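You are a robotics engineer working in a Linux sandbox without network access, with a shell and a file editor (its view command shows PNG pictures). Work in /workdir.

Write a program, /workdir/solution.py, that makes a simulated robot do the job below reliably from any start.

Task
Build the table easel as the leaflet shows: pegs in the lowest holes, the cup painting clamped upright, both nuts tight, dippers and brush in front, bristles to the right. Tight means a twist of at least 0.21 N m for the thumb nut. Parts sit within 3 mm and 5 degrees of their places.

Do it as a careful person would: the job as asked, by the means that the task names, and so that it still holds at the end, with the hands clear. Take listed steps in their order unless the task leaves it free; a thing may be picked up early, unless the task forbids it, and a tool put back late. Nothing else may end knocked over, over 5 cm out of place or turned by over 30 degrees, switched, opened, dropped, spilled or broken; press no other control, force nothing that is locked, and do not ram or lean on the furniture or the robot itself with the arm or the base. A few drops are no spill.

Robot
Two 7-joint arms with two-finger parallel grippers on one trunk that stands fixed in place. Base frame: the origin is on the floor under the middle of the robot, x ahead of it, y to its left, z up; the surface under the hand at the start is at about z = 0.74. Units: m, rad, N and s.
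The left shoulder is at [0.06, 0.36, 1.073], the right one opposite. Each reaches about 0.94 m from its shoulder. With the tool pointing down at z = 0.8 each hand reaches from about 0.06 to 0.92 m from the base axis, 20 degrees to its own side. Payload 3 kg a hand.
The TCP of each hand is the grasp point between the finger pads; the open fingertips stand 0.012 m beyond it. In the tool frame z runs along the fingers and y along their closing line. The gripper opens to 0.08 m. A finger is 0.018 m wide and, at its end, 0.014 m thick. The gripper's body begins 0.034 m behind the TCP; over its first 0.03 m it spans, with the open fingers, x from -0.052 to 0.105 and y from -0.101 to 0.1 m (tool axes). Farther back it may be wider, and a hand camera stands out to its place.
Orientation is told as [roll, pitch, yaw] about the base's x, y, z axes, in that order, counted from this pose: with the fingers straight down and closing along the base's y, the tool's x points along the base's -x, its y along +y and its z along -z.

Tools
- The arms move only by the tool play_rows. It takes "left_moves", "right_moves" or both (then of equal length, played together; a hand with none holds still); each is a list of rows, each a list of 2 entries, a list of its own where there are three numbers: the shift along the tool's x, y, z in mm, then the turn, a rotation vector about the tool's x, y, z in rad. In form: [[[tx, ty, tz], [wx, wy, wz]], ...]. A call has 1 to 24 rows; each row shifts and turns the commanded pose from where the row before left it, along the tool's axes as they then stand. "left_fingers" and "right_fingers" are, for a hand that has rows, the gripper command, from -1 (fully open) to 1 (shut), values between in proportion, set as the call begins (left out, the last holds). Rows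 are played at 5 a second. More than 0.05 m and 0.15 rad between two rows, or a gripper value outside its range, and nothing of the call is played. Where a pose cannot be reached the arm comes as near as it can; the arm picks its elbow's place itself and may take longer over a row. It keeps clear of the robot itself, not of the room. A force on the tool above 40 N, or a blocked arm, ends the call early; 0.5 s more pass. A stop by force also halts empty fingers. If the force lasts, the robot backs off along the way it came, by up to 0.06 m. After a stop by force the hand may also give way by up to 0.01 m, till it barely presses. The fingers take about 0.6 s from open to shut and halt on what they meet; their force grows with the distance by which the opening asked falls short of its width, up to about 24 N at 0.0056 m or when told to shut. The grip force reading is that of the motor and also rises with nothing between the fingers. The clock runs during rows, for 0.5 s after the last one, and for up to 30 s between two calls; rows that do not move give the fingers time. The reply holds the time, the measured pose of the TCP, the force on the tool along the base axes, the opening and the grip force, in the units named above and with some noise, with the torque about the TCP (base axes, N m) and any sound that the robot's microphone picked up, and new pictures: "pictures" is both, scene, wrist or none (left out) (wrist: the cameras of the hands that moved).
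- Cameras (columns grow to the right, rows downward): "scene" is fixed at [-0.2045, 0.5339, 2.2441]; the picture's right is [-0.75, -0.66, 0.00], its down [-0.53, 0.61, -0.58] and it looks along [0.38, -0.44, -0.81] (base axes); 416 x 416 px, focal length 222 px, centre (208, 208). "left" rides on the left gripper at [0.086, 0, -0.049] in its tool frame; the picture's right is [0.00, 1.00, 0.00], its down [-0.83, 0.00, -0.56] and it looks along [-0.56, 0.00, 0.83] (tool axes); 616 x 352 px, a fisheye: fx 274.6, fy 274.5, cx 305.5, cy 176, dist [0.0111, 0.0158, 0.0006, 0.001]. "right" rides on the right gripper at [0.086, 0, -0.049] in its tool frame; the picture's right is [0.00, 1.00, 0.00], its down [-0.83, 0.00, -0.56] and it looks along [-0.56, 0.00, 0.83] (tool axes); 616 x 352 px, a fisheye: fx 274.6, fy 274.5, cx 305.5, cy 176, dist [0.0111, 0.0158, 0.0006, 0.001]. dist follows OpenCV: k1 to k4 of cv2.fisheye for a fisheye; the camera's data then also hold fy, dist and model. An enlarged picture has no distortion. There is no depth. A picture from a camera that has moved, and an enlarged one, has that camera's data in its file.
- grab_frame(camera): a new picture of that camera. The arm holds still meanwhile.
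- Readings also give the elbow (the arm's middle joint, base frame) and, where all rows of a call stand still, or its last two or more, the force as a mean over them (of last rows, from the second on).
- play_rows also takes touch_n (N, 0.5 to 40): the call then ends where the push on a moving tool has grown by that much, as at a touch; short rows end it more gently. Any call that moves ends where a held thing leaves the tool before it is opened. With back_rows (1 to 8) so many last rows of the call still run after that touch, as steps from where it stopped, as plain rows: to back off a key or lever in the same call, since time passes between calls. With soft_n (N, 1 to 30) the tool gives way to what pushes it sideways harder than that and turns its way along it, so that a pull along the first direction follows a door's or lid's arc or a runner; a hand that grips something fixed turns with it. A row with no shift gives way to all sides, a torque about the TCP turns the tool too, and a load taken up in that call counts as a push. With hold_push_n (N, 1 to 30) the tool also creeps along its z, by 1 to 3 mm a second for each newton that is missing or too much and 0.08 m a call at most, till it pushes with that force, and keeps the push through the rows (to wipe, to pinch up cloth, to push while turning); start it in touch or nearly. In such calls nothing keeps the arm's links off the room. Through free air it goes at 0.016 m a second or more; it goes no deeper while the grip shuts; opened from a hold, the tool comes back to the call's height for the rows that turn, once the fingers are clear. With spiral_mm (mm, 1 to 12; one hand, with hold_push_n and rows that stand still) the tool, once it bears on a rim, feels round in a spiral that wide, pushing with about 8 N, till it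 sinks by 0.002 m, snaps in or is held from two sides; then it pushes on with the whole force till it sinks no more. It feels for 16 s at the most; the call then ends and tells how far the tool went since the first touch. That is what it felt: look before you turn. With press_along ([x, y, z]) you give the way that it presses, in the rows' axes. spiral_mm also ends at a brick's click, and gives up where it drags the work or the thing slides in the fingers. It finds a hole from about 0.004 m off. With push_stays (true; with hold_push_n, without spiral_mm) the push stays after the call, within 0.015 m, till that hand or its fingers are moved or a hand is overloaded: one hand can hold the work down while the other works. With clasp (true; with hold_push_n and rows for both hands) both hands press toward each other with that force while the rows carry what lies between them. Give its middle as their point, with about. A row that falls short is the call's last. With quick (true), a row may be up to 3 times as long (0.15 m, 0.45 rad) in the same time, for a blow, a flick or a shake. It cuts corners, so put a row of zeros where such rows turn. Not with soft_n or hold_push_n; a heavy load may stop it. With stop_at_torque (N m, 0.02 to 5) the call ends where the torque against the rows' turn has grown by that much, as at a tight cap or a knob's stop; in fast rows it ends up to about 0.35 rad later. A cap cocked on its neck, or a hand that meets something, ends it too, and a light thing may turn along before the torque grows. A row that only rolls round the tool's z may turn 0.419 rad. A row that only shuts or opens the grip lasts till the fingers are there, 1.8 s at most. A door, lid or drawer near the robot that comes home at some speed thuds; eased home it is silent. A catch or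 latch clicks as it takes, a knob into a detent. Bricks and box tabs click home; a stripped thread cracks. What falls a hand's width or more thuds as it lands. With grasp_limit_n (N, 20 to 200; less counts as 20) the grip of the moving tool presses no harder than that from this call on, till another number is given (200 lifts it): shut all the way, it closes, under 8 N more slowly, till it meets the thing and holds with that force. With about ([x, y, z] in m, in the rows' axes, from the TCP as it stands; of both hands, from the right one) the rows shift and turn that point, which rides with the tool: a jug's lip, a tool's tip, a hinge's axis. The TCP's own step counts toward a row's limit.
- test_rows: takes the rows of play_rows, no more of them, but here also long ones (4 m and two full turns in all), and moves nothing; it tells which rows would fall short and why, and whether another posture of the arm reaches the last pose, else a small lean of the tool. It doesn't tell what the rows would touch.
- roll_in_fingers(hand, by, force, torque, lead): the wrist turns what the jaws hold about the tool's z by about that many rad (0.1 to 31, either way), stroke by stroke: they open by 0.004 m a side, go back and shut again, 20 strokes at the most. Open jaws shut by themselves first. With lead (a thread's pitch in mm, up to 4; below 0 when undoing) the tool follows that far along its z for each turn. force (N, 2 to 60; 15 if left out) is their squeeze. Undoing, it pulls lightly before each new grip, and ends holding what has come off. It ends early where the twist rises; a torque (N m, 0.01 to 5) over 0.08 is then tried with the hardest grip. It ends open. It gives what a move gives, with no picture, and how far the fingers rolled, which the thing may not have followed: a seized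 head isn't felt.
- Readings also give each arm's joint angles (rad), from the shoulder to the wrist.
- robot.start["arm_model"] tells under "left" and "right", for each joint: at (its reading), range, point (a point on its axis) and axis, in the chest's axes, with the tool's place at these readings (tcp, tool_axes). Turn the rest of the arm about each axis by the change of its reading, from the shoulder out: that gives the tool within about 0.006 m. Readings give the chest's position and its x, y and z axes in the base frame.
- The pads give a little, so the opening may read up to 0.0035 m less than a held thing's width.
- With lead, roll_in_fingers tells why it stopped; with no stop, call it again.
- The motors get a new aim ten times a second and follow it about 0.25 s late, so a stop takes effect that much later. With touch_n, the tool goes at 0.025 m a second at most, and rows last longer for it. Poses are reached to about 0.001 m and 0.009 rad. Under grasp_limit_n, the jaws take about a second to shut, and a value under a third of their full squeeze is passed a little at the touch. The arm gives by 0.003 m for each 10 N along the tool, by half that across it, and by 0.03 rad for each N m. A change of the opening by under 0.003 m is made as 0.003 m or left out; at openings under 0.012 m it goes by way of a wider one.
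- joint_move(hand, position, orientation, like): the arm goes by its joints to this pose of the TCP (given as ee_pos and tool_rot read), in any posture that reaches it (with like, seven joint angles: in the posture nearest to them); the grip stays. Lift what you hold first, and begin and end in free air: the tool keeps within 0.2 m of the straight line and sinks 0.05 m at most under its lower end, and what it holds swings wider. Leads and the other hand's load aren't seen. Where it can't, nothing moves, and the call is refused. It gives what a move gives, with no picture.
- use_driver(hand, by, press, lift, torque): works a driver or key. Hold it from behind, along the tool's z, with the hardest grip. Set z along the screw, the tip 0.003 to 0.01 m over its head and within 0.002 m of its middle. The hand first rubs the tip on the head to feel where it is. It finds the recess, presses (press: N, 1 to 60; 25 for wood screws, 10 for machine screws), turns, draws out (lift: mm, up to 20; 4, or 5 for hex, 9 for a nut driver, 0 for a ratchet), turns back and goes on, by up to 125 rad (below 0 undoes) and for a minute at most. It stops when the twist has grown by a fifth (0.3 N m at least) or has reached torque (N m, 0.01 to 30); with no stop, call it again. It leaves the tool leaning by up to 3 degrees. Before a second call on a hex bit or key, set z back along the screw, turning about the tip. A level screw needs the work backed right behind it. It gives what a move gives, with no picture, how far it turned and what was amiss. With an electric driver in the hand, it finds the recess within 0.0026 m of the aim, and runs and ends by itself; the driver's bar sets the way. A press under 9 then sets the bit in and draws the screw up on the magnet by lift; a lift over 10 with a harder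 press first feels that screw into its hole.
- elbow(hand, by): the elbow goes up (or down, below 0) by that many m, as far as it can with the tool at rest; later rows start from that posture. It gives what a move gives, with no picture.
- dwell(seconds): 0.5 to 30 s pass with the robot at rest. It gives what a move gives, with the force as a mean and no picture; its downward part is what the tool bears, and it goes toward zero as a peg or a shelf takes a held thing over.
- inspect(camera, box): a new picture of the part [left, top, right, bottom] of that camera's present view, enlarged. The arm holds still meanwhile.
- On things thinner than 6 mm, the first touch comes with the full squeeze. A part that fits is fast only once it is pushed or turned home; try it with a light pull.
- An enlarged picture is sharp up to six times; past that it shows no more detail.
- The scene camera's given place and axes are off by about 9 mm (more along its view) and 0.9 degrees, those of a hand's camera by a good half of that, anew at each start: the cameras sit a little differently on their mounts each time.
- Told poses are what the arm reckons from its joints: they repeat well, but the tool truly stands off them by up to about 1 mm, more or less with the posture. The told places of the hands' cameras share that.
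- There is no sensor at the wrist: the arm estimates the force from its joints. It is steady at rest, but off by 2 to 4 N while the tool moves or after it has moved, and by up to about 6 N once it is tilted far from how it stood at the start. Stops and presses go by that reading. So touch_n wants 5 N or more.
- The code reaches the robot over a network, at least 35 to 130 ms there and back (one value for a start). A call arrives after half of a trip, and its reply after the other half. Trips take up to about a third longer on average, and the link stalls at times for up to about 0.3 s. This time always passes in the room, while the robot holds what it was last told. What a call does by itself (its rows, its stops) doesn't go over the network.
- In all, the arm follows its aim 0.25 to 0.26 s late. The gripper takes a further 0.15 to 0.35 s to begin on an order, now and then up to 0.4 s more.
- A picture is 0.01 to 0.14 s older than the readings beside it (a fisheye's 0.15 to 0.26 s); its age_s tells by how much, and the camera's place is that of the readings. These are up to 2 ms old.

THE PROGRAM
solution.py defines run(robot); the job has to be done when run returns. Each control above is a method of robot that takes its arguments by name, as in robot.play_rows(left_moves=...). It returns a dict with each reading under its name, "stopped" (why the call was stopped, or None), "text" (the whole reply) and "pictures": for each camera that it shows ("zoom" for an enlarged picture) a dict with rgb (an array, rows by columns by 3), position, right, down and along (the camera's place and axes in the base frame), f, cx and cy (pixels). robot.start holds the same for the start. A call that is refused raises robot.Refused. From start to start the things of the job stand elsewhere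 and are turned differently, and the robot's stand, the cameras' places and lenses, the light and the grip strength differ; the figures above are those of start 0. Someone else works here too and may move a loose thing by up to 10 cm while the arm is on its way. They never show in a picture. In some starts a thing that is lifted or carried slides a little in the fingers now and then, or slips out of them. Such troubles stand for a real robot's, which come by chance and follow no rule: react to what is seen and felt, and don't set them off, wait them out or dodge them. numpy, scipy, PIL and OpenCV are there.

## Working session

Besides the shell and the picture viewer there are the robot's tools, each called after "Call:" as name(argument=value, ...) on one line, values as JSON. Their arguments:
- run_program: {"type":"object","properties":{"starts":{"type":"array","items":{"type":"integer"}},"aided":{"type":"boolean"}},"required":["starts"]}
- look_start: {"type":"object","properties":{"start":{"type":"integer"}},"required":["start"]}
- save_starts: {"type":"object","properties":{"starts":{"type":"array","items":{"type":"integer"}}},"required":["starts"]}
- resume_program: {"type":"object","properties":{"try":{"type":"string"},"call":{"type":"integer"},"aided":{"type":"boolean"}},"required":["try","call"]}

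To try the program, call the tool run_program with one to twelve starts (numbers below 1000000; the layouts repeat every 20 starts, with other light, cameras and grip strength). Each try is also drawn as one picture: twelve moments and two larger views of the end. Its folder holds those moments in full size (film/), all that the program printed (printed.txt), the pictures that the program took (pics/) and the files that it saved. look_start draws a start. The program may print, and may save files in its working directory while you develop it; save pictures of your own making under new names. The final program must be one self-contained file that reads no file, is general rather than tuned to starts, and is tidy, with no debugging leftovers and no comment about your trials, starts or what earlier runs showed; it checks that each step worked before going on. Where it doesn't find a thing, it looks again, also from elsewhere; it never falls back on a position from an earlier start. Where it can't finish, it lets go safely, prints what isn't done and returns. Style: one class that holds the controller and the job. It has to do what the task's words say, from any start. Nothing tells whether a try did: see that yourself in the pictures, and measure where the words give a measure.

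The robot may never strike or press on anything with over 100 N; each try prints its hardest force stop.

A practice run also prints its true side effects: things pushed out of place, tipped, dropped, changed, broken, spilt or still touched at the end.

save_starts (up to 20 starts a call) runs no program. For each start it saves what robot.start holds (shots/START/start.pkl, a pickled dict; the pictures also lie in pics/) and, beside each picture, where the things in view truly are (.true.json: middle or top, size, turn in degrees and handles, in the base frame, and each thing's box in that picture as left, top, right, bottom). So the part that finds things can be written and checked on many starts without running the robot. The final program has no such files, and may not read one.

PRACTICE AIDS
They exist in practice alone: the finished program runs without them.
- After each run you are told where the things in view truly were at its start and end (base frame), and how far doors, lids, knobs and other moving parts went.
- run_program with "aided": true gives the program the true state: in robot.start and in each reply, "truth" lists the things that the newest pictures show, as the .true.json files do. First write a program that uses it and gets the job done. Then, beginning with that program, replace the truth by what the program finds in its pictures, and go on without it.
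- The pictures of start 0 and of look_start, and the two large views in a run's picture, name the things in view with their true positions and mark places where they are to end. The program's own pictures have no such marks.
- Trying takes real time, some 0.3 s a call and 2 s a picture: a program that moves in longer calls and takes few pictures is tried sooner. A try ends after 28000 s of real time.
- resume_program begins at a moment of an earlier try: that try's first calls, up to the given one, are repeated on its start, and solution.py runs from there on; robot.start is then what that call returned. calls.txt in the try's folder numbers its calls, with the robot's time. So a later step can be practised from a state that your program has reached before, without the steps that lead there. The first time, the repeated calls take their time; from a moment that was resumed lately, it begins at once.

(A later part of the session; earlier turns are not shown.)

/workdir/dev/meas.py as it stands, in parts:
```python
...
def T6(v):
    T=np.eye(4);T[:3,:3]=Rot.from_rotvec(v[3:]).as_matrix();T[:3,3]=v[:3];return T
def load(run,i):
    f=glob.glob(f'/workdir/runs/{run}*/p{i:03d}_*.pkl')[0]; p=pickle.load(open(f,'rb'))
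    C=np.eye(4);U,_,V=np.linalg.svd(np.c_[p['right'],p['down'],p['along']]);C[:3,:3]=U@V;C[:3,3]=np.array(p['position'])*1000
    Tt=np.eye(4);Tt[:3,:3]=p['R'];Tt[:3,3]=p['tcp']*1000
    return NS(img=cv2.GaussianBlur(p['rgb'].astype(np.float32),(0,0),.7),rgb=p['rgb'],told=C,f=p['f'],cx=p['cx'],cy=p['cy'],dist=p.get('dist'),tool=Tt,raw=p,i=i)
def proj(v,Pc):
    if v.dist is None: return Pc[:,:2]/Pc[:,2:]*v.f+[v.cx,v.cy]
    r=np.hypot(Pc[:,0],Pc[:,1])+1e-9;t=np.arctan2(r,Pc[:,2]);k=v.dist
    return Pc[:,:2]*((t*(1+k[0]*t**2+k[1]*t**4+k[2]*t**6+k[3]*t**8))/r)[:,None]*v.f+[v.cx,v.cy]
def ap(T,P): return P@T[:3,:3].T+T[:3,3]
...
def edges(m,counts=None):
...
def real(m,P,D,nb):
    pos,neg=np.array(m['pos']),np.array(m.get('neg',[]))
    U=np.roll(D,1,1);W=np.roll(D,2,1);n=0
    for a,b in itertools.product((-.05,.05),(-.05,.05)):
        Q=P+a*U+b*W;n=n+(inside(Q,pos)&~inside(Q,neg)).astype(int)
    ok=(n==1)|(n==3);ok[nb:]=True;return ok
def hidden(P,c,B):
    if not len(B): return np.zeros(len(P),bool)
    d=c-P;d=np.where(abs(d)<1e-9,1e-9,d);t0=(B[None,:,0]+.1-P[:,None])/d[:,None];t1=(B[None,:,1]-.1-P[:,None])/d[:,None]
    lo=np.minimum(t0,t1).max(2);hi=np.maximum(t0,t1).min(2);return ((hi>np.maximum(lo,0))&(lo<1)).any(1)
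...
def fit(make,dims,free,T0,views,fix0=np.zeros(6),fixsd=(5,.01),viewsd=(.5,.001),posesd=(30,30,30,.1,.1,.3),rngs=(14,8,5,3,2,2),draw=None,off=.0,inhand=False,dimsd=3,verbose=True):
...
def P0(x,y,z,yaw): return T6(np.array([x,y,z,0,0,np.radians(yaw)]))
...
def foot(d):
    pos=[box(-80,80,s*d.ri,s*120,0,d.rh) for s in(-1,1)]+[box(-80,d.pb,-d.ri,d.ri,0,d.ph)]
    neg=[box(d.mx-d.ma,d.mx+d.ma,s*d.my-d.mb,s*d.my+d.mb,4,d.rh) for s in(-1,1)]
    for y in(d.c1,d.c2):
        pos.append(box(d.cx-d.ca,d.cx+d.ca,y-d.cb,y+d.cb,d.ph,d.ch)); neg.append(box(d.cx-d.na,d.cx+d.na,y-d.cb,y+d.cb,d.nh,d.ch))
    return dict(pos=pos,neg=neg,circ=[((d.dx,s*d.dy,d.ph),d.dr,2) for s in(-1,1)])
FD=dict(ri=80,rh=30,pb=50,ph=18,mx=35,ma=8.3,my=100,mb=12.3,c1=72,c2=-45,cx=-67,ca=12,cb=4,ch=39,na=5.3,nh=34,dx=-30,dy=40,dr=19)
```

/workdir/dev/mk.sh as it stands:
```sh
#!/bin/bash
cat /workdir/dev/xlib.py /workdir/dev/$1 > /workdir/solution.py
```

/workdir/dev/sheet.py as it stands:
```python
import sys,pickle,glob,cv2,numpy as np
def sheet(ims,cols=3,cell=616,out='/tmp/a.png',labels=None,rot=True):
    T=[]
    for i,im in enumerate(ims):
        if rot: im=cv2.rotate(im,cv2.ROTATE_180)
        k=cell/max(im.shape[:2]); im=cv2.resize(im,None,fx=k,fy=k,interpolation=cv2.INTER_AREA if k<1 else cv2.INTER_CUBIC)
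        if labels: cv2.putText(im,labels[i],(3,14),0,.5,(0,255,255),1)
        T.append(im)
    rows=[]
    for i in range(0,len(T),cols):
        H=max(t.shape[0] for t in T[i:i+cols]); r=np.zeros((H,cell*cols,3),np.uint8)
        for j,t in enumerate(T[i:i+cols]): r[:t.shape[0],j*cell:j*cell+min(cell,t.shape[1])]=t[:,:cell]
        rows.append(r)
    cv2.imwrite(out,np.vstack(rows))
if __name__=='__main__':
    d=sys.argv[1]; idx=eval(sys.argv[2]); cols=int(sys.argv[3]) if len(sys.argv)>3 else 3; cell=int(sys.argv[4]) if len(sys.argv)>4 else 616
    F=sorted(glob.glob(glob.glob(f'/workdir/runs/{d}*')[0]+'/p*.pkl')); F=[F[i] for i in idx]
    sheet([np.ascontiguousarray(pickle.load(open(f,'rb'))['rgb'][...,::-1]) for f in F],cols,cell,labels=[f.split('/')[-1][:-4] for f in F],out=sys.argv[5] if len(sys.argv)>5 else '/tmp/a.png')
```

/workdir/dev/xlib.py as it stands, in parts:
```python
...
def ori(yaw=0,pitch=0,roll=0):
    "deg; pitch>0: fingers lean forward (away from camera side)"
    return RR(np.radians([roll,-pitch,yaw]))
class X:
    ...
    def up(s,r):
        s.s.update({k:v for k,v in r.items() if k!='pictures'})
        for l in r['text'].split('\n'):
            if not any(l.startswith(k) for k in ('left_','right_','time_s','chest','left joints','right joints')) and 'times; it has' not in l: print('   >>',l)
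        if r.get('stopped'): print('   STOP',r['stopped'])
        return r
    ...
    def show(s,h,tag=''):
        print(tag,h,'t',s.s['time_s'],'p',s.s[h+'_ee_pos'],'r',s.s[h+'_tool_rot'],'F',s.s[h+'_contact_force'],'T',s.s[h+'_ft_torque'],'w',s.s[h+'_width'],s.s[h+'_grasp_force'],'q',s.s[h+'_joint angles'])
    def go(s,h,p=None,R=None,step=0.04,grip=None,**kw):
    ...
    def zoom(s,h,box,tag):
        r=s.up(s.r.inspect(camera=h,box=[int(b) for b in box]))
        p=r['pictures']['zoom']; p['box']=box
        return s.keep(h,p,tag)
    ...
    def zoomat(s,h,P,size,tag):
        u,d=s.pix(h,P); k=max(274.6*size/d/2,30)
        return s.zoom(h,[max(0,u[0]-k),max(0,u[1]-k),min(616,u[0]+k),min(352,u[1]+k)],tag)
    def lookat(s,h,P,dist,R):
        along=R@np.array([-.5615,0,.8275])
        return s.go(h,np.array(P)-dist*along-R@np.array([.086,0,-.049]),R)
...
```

View /tmp/a.png

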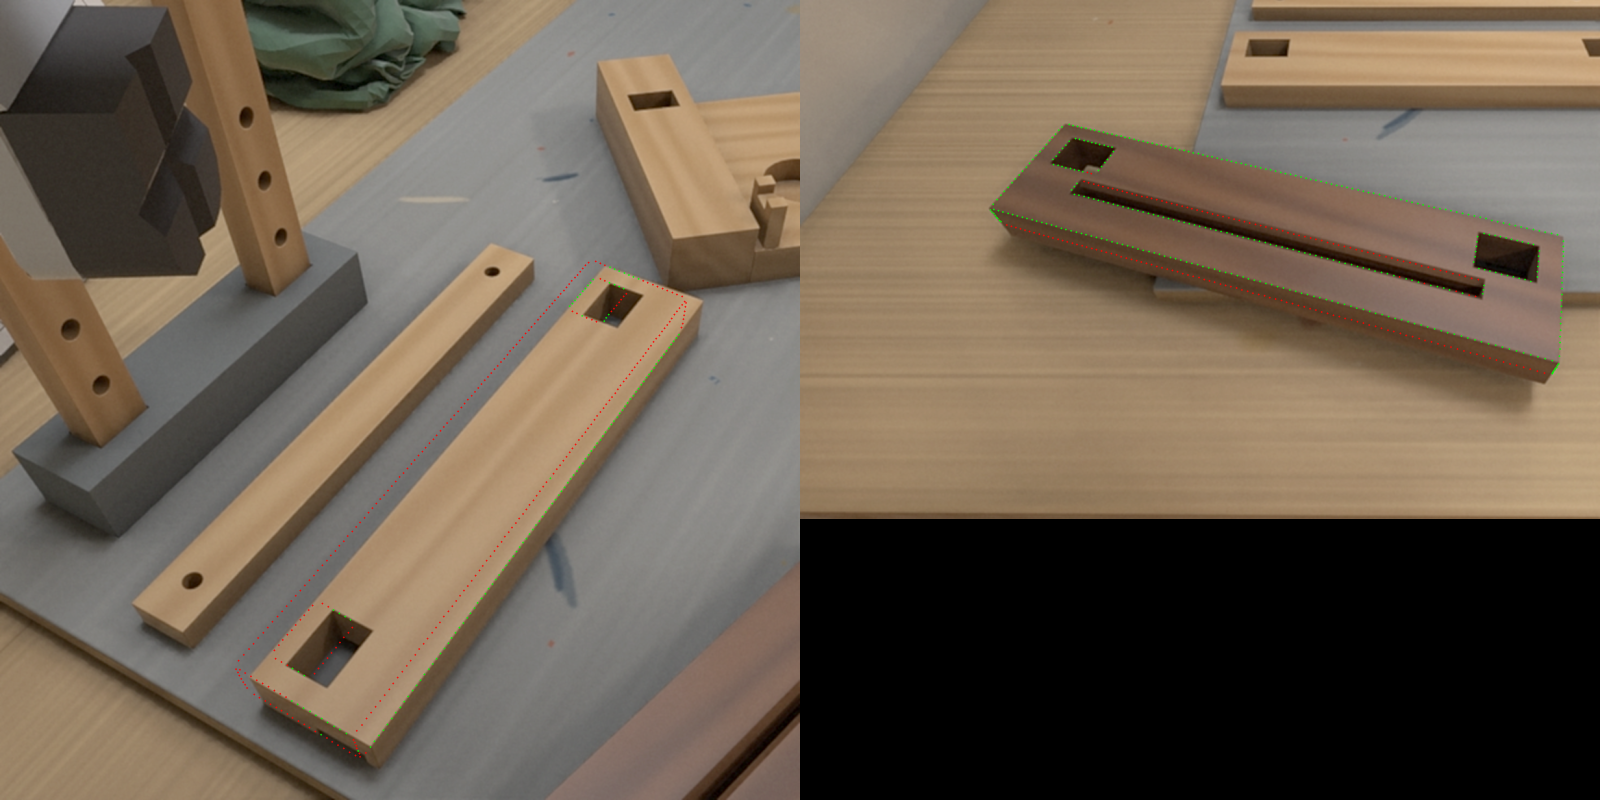

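```bash
cd /workdir; cat > dev/e3.py <<'E'
def run(robot):
    x=X(robot); h='right'
    F=np.array([0.693,-0.003,0.775])
    x.go('left',[0.45,0.55,1.15])
    x.lookat(h,F,.3,ori(0,0)); x.show(h,'arrive')
    for i in range(3):
        x.zoomat(h,F,0.3,'settle'); x.up(robot.dwell(seconds=0.5)); x.show(h)
    z=[0,0,0]
    for d in [z,z,[0.3,0,0],[0.3,0,0],[0.3,0,0],[-0.3,0,0],[-0.3,0,0],[0,0.5,0],[0,0.5,0],[0,-0.5,0],[0,0,0.5],[0,0,0.5],[0,0,-0.5],[20,0,0],[-20,0,0]]:
        x.up(robot.play_rows(right_moves=[[d,z]])); print(d,x.s['right_ee_pos'],x.s['right_tool_rot'],x.s['right_contact_force'],x.s['time_s'])
    for h,sg in (('right',1),('left',-1)):
        for yaw,pitch,roll,d in [(0,0,0,.3),(30,0,0,.3),(30,20,0,.3),(30,-15,0,.3),(30,0,20,.3),(30,0,-20,.3),(75,5,0,.3),(110,10,0,.28),(-20,10,0,.3),(-50,10,0,.27),(30,10,0,.4),(30,10,0,.22)]:
            x.lookat(h,F,d,ori(sg*yaw,pitch,roll)); x.up(robot.dwell(seconds=1)); x.show(h); x.zoomat(h,F,0.3,'foot')
        x.go(h,[0.6,-0.1*sg,1.0],ori(0,0)); x.up(robot.dwell(seconds=1))
        x.zoom(h,[130,215,230,315],'finger'); x.zoom(h,[380,215,480,315],'finger'); x.zoom(h,[120,200,490,352],'finger')
        x.go(h,[0.45,-0.5*sg,1.15],ori(0,0))
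E
dev/mk.sh e3.py
```

```text
(no output)
```

Call:
run_program(starts=[3])

```text
start 3: the program ran to its end; ended at 127 s after 107 calls; force stops 0; side effects: none; picture: runs/006_start3/film.png
truly, at the start (base frame, m): easel foot middle [0.693, -0.003, 0.771], turned 88.0 degrees; easel upright middle [0.889, 0.367, 0.877], turned -91.0 degrees; ledge peg middle [0.808, -0.192, 0.768], turned -91.0 degrees; thick washer middle [0.806, -0.322, 0.763], turned -91.0 degrees; small steel dipper middle [0.721, -0.321, 0.767], turned -91.0 degrees; easel upright middle [0.887, 0.267, 0.877], turned -91.0 degrees; ledge peg middle [0.807, -0.252, 0.768], turned -91.0 degrees; thick washer middle [0.806, -0.382, 0.763], turned -91.0 degrees; small steel dipper middle [0.721, -0.381, 0.767], turned -91.0 degrees; dark easel ledge middle [0.599, 0.353, 0.76], turned -87.0 degrees; small cup painting middle [0.891, -0.293, 0.817], turned -91.0 degrees; easel clamp bar middle [0.745, 0.331, 0.761], turned 85.0 degrees; easel head rail middle [0.821, 0.303, 0.758], turned -91.0 degrees; black study brush middle [0.642, -0.28, 0.768], turned -91.0 degrees; thumb nut middle [0.706, -0.18, 0.76], turned 99.0 degrees; thumb nut middle [0.708, -0.258, 0.76], turned -137.0 degrees
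truly, at the end (base frame, m): easel foot middle [0.693, -0.003, 0.771], turned 88.0 degrees; easel upright middle [0.889, 0.367, 0.877], turned -91.0 degrees; ledge peg middle [0.808, -0.192, 0.768], turned -91.0 degrees; thick washer middle [0.806, -0.322, 0.763], turned -91.0 degrees; small steel dipper middle [0.721, -0.321, 0.767], turned -91.0 degrees; easel upright middle [0.887, 0.267, 0.877], turned -91.0 degrees; ledge peg middle [0.807, -0.252, 0.768], turned -91.0 degrees; thick washer middle [0.806, -0.382, 0.763], turned -91.0 degrees; small steel dipper middle [0.721, -0.381, 0.767], turned -91.0 degrees; dark easel ledge middle [0.599, 0.353, 0.76], turned -87.0 degrees; small cup painting middle [0.891, -0.293, 0.817], turned -91.0 degrees; easel clamp bar middle [0.745, 0.331, 0.761], turned 85.0 degrees; easel head rail middle [0.821, 0.303, 0.758], turned -91.0 degrees; black study brush middle [0.642, -0.28, 0.768], turned -91.0 degrees; thumb nut middle [0.706, -0.18, 0.76], turned 99.0 degrees; thumb nut middle [0.708, -0.258, 0.76], turned -137.0 degrees
0.003, -0.174, -0.872] F [-0.8, 1.7, -0.5] T [-0.22, -0.16, -0.12] w 0.08 0.1 q [0.721, 0.649, -0.049, 1.485, -0.171, 1.007, 1.644]
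 right t 61.4 p [0.533, -0.0957, 1.029] r [-0.002, -0.175, 0.525] F [-0.9, 3.4, 0.8] T [-0.58, 0.01, -0.11] w 0.08 0.0 q [0.426, -0.047, 0.084, 2.29, 0.007, 0.724, -0.019]
 right t 64.7 p [0.6405, -0.0325, 0.8996] r [0.002, -0.175, 0.522] F [-0.5, 0.1, 1.3] T [-0.13, 0.0, -0.16] w 0.08 0.0 q [0.442, 0.492, 0.075, 1.901, -0.058, 0.578, 0.028]
 left t 76.7 p [0.6117, -0.0031, 0.978] r [-0.009, 0.0, 0.002] F [1.3, -0.6, 0.8] T [0.1, 0.23, 0.0] w 0.08 0.1 q [0.401, 0.433, 0.204, 1.728, -0.094, 0.986, 0.641]
 left t 80.0 p [0.6217, 0.0386, 0.9741] r [0.0, 0.002, -0.522] F [0.4, 0.2, -0.7] T [0.02, 0.13, 0.06] w 0.08 0.0 q [0.284, 0.407, 0.264, 1.784, -0.126, 0.969, 0.077]
 left t 83.1 p [0.567, 0.07, 0.9341] r [-0.002, -0.351, -0.522] F [1.9, -1.4, 2.6] T [0.06, 0.19, 0.04] w 0.08 0.2 q [0.251, 0.206, 0.253, 2.334, -0.15, 0.262, 0.106]
 left t 86.6 p [0.6681, 0.01, 0.9888] r [0.003, 0.265, -0.524] F [1.6, 0.1, 1.5] T [-0.04, 0.2, -0.04] w 0.08 0.0 q [0.38, 0.784, 0.236, 1.089, -0.157, 1.553, 0.07]
 left t 89.7 p [0.5874, -0.0203, 0.9622] r [0.344, 0.0, -0.527] F [1.7, 0.1, 2.9] T [-0.11, 0.27, 0.04] w 0.08 0.1 q [0.557, 0.463, 0.171, 1.719, -0.473, 1.082, 0.436]
 left t 94.0 p [0.6554, 0.0966, 0.9625] r [-0.344, -0.005, -0.518] F [0.8, -1.2, 2.5] T [0.22, 0.16, 0.08] w 0.08 0.0 q [0.049, 0.473, 0.33, 1.735, 0.225, 1.021, -0.295]
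 left t 97.7 p [0.6671, 0.0926, 0.967] r [0.0, -0.087, -1.311] F [1.6, -0.4, 1.6] T [0.06, 0.18, -0.01] w 0.08 0.1 q [0.08, 0.449, 0.36, 1.773, -0.108, 0.895, -0.841]
 left t 101.7 p [0.7278, 0.0928, 0.9429] r [-0.007, -0.177, -1.92] F [2.1, -0.3, 0.5] T [0.15, 0.26, 0.02] w 0.08 0.1 q [-0.007, 0.716, 0.463, 1.436, -0.14, 1.054, -1.497]
 left t 107.6 p [0.5839, -0.0427, 0.9562] r [0.002, -0.178, 0.349] F [2.1, -1.2, 1.6] T [0.09, 0.31, -0.05] w 0.08 0.0 q [0.686, 0.417, -0.003, 1.827, -0.208, 0.819, 1.169]
 left t 111.7 p [0.6326, -0.0747, 0.9349] r [0.0, -0.175, 0.873] F [1.3, 0.5, 1.5] T [-0.14, 0.12, 0.1] w 0.08 0.1 q [0.754, 0.667, -0.087, 1.456, -0.141, 1.023, 1.632]
 left t 116.2 p [0.5319, 0.0904, 1.0283] r [0.002, -0.18, -0.525] F [2.2, -1.6, 1.2] T [0.1, 0.17, -0.08] w 0.08 0.0 q [0.473, -0.042, 0.047, 2.29, 0.002, 0.714, -0.007]
 left t 119.5 p [0.6402, 0.0266, 0.8988] r [-0.002, -0.174, -0.524] F [3.0, 0.0, 1.2] T [-0.05, 0.28, 0.01] w 0.08 0.0 q [0.51, 0.499, 0.012, 1.888, -0.007, 0.579, 0.002]
```

```bash
cd /workdir; head -24 runs/006_start3/printed.txt | cut -c1-150; cat > /tmp/m2.py <<'E'
import sys;sys.path.insert(0,'/workdir/dev')
from meas import *
def coarse(v,m,T,R=40):
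    P,D,cn,nb=edges(m);M=np.linalg.inv(v.told)@T;c=np.linalg.inv(M)[:3,3];ok=real(m,P,D,nb)&~hidden(P,c,np.array(m['pos']));P,D=P[ok],D[ok]
    u=proj(v,ap(M,P));t=proj(v,ap(M,P+.1*D))-u;t/=np.linalg.norm(t,axis=1)[:,None]
    im=cv2.GaussianBlur(v.img,(0,0),2);gx=cv2.Sobel(im,5,1,0);gy=cv2.Sobel(im,5,0,1);best=(0,)
    for dx in range(-R,R+1,2):
        for dy in range(-R,R+1,2):
            i=np.clip(np.round(u[:,1]+dy).astype(int),0,im.shape[0]-1);j=np.clip(np.round(u[:,0]+dx).astype(int),0,im.shape[1]-1)
            s=np.minimum(np.linalg.norm(gx[i,j]*t[:,1:]-gy[i,j]*t[:,:1],axis=1),40).sum()
            if s>best[0]: best=(s,dx,dy)
    z=np.mean(ap(M,P)[:,2]);M[:3,3]+=np.array([best[1],best[2],0])*z/v.f;return v.told@M
T0=P0(693,-3,752,178);out=[]
for i in list(range(0,15))+list(range(18,30)):
    v=load('006',i);T=coarse(v,foot(NS(**FD)),T0)
    D,T,_=fit(foot,FD,[],T,[v],fixsd=(1e-4,1e-7),viewsd=(1e-4,1e-7),rngs=(8,6,4,3,2,2,2),off=-.5,verbose=0)
    out.append((i,v.told,np.linalg.inv(v.told)@T,v.raw['state'][v.raw['hand']+'_joint angles'],v.tool))
    print(i,T[:3,3],Rot.from_matrix(T[:3,:3]).as_euler('xyz',degrees=True))
pickle.dump(out,open('/tmp/pnp6.pkl','wb'))
from scipy.optimize import least_squares
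for S in (out[3:15],out[15:]):
    def res(x):
        r=[]
        for i,C,M,q,_ in S:
            E=np.linalg.inv(T0@T6(x[:6]))@C@T6(x[6:])@M; r.append(np.r_[E[:3,3],Rot.from_matrix(E[:3,:3]).as_rotvec()*300])
        return np.ravel(r)
    s=least_squares(res,np.zeros(12));K=[1,1,1,1000,1000,1000];print('foot',s.x[:6]*K,'fix',s.x[6:]*K);print(s.fun.reshape(-1,6)*[1,1,1,3.33,3.33,3.33])
E
python3 /tmp/m2.py
```

```text
arrive right t 4.8 p [0.6104, -0.0027, 0.9739] r [0.002, 0.005, 0.002] F [1.4, 0.5, 0.7] T [-0.1, 0.12, -0.09] w 0.08 0.1 q [0.372, 0.431, 0.232, 1.74
 right t 6.0 p [0.6104, -0.0029, 0.9741] r [0.005, 0.005, 0.002] F [1.0, 0.8, 0.8] T [-0.11, 0.08, -0.14] w 0.08 0.0 q [0.37, 0.429, 0.232, 1.744, -0.
 right t 7.2 p [0.6104, -0.0029, 0.9741] r [0.003, 0.005, 0.002] F [0.3, 0.9, 0.7] T [-0.11, 0.01, -0.13] w 0.08 0.1 q [0.37, 0.429, 0.232, 1.744, -0.
 right t 8.3 p [0.6104, -0.0029, 0.9741] r [0.005, 0.005, 0.002] F [0.7, 0.8, 0.6] T [-0.1, 0.06, -0.13] w 0.08 0.0 q [0.37, 0.429, 0.232, 1.744, -0.1
[0, 0, 0] [0.6104, -0.0029, 0.9741] [0.005, 0.005, 0.002] [0.8, 0.7, 0.5] 9.2
[0, 0, 0] [0.6104, -0.0029, 0.9741] [0.005, 0.005, 0.002] [0.7, 0.5, 0.9] 10.0
[0.3, 0, 0] [0.6104, -0.0029, 0.9741] [0.005, 0.005, 0.002] [0.9, 0.7, 0.7] 10.8
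[0.3, 0, 0] [0.6104, -0.0029, 0.9741] [0.005, 0.005, 0.002] [0.7, 0.5, 0.6] 11.5
[0.3, 0, 0] [0.6104, -0.0029, 0.9741] [0.005, 0.005, 0.002] [0.8, 0.7, 0.6] 12.3
[-0.3, 0, 0] [0.6104, -0.0029, 0.9741] [0.005, 0.005, 0.002] [0.8, 0.8, 0.7] 13.1
[-0.3, 0, 0] [0.6104, -0.0029, 0.9741] [0.005, 0.005, 0.002] [0.8, 0.5, 0.7] 13.9
[0, 0.5, 0] [0.6104, -0.0029, 0.9741] [0.005, 0.005, 0.002] [0.6, 0.6, 0.8] 14.7
[0, 0.5, 0] [0.6103, -0.0015, 0.9742] [0.003, 0.005, 0.002] [0.6, 0.4, 0.6] 15.6
[0, -0.5, 0] [0.6103, -0.0016, 0.9742] [0.005, 0.005, 0.002] [0.4, 0.4, 0.5] 16.3
[0, 0, 0.5] [0.6103, -0.0016, 0.9743] [0.005, 0.005, 0.002] [0.6, 0.3, 0.4] 17.1
[0, 0, 0.5] [0.6106, -0.0021, 0.973] [0.003, 0.005, 0.002] [0.3, 1.4, 0.4] 18.1
[0, 0, -0.5] [0.6105, -0.0023, 0.9743] [0.005, 0.005, 0.002] [0.4, 2.3, 0.4] 18.9
[20, 0, 0] [0.5903, -0.0026, 0.9736] [-0.002, -0.001, 0.0] [1.5, -0.5, 0.1] 19.7
[-20, 0, 0] [0.6101, -0.0021, 0.9734] [-0.002, 0.0, 0.002] [0.0, 0.8, 1.3] 20.5
 right t 22.9 p [0.6113, -0.0036, 0.9751] r [-0.002, -0.001, 0.002] F [-0.1, 1.4, 0.1] T [-0.17, 0.06, 0.12] w 0.08 0.1 q [0.374, 0.428, 0.229, 1.744,
 right t 26.1 p [0.6206, -0.0439, 0.9739] r [0.007, 0.0, 0.518] F [0.6, 1.4, 0.2] T [-0.11, 0.14, -0.07] w 0.08 0.1 q [0.25, 0.398, 0.291, 1.803, -0.1
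 right t 29.0 p [0.5671, -0.076, 0.9336] r [-0.004, -0.347, 0.527] F [-0.2, 3.0, 0.8] T [-0.33, 0.05, -0.19] w 0.08 0.1 q [0.216, 0.202, 0.278, 2.34, 
 right t 32.4 p [0.6687, -0.0173, 0.9894] r [-0.002, 0.258, 0.522] F [-0.2, -0.9, -0.6] T [0.07, -0.02, 0.03] w 0.08 0.1 q [0.351, 0.764, 0.26, 1.124,
 right t 36.2 p [0.6556, -0.1016, 0.9617] r [0.349, 0.002, 0.525] F [2.2, -1.0, 1.3] T [0.06, 0.36, 0.03] w 0.08 0.1 q [0.0, 0.485, 0.379, 1.733, 0.19
0 [686.2    0.1  753.02] [ -0.58  -0.52 178.95]
1 [685.91  -0.01 753.5 ] [ -0.48  -0.51 178.95]
2 [685.92  -0.02 753.47] [ -0.48  -0.51 178.95]
3 [685.81   0.03 753.49] [ -0.45  -0.51 178.97]
4 [685.82  -2.58 753.77] [ -0.53  -0.57 178.99]
5 [687.28  -3.92 751.42] [ -0.11  -0.26 179.04]
6 [685.74  -2.44 755.12] [ -0.79  -0.82 178.85]
7 [687.16  -2.45 755.3 ] [ -0.82  -0.24 178.98]
8 [685.37  -3.24 752.19] [ -0.18  -0.85 178.8 ]
9 [688.69  -5.67 754.03] [ -0.37  -0.53 178.99]
10 [692.44  -6.8  754.73] [ -0.4   -0.34 178.93]
11 [686.71   1.14 752.  ] [ -0.21  -0.41 178.95]
12 [688.34   2.36 751.36] [ -0.25  -0.41 178.91]
13 [685.46  -2.31 752.03] [ -0.2   -0.41 179.06]
14 [687.02  -4.05 752.85] [ -0.33  -0.44 178.98]
18 [696.41  -2.43 751.41] [  0.46  -1.24 177.88]
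19 [693.37  -9.6  753.48] [  1.21  -1.08 177.54]
20 [697.27  -6.81 751.8 ] [  0.    -0.54 177.96]
21 [694.3  -9.1 751. ] [  1.19  -1.67 178.11]
22 [695.87  -5.06 750.87] [  0.28  -0.9  178.13]
23 [695.33  -5.85 750.87] [  0.23  -0.53 178.01]
24 [692.6   -8.82 749.4 ] [  1.4   -1.23 177.24]
25 [688.44  -8.21 749.76] [  1.21   0.2  178.08]
26 [695.27  -0.42 754.01] [  0.47  -1.69 178.07]
27 [695.12  -0.7  751.16] [  0.37  -0.04 178.38]
28 [696.86  -8.25 749.32] [  0.01  -0.17 178.27]
29 [698.55  -8.75 749.02] [ -0.2    0.24 178.63]
foot [ 1.76 -1.38  1.66 -5.7  -7.72 -7.3 ] fix [  3.53   4.29   2.89  -0.06 -16.33  18.17]
[[ 0.27 -0.31 -0.15  1.14 -0.89 -0.1 ]
 [ 0.34 -0.37  0.12 -0.79 -0.63  0.28]
 [-0.82  0.87 -0.44 -0.65  0.68  1.58]
 [ 0.46 -0.38  0.13 -0.14 -1.66 -0.6 ]
 [-0.8  -0.57  1.23 -1.43 -1.78  1.52]
 [ 0.65  0.06 -1.04  0.98  1.55 -1.49]
 [ 0.01 -0.53  0.84 -0.52 -0.3   0.15]
 [-0.33  0.14  2.   -0.91  0.98 -0.86]
 [ 0.18  0.18 -0.74  1.18  1.04 -0.6 ]
 [ 0.21  0.42 -1.38  0.67  1.25 -1.24]
 [-0.08  0.63 -0.69  1.33  0.15  1.42]
 [-0.09 -0.12  0.11 -0.86 -0.39 -0.06]]
foot [  1.56   1.07   1.47  14.27 -14.12  27.7 ] fix [ -3.31  -2.64  -5.31  -0.4   12.53 -25.64]
[[  0.21  -1.99   0.93  -2.05  -7.06  -1.37]
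 [  2.1    2.76   2.96  10.61  -6.14  -7.28]
 [ -0.99  -0.36  -0.59  -2.05  -1.26  -3.31]
 [  0.27   2.51   1.7    3.96 -12.64   2.84]
 [  0.08  -0.92   0.39  -0.89   5.36   0.88]
 [  0.02  -2.     0.04 -10.82  -5.    -0.67]
 [ -0.26  -0.49  -1.54  12.33 -13.47 -12.81]
 [  0.91  -0.97  -1.68   4.26   9.19   0.69]
 [  1.55  -1.96   2.57   2.34 -11.45   0.74]
 [ -0.22   0.98  -0.28  -2.36  20.76   5.86]
 [ -1.55   0.06  -2.06  -5.83   7.3    4.01]
 [ -2.13   2.39  -2.42  -9.51  14.43  10.41]]
```

```bash
cd /workdir; cat > /tmp/m3.py <<'E'
exec(open('/tmp/m2.py').read().split("T0=P0")[0])
from sheet import sheet
T0=P0(693,-3,752,178);dr=[]
for i in (19,21,24,27):
    v=load('006',i);T=coarse(v,foot(NS(**FD)),T0)
    D,T,_=fit(foot,FD,[],T,[v],fixsd=(1e-4,1e-7),viewsd=(1e-4,1e-7),rngs=(8,6,4,3,2,2,2),off=-.5,verbose=1,draw=dr)
sheet(dr[:2],2,800)
E
python3 /tmp/m3.py
```

```text
[(19, 1000, 0.31, 0.97)]

pose [693.37  -9.6  753.48] [  1.21  -1.08 177.54] fix [-0. -0. -0. -0.  0.  0.] ± [0. 0. 0. 0. 0. 0.]
[(21, 1006, 0.4, 0.71)]

pose [694.3  -9.1 751. ] [  1.19  -1.67 178.11] fix [-0. -0. -0. -0.  0.  0.] ± [0. 0. 0. 0. 0. 0.]
[(24, 926, 0.37, 0.79)]

pose [692.6   -8.82 749.4 ] [  1.4   -1.23 177.24] fix [-0. -0. -0.  0.  0.  0.] ± [0. 0. 0. 0. 0. 0.]
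[(27, 994, 0.46, 0.6)]

pose [695.12  -0.7  751.16] [  0.37  -0.04 178.38] fix [ 0. -0. -0. -0.  0.  0.] ± [0. 0. 0. 0. 0. 0.]
```

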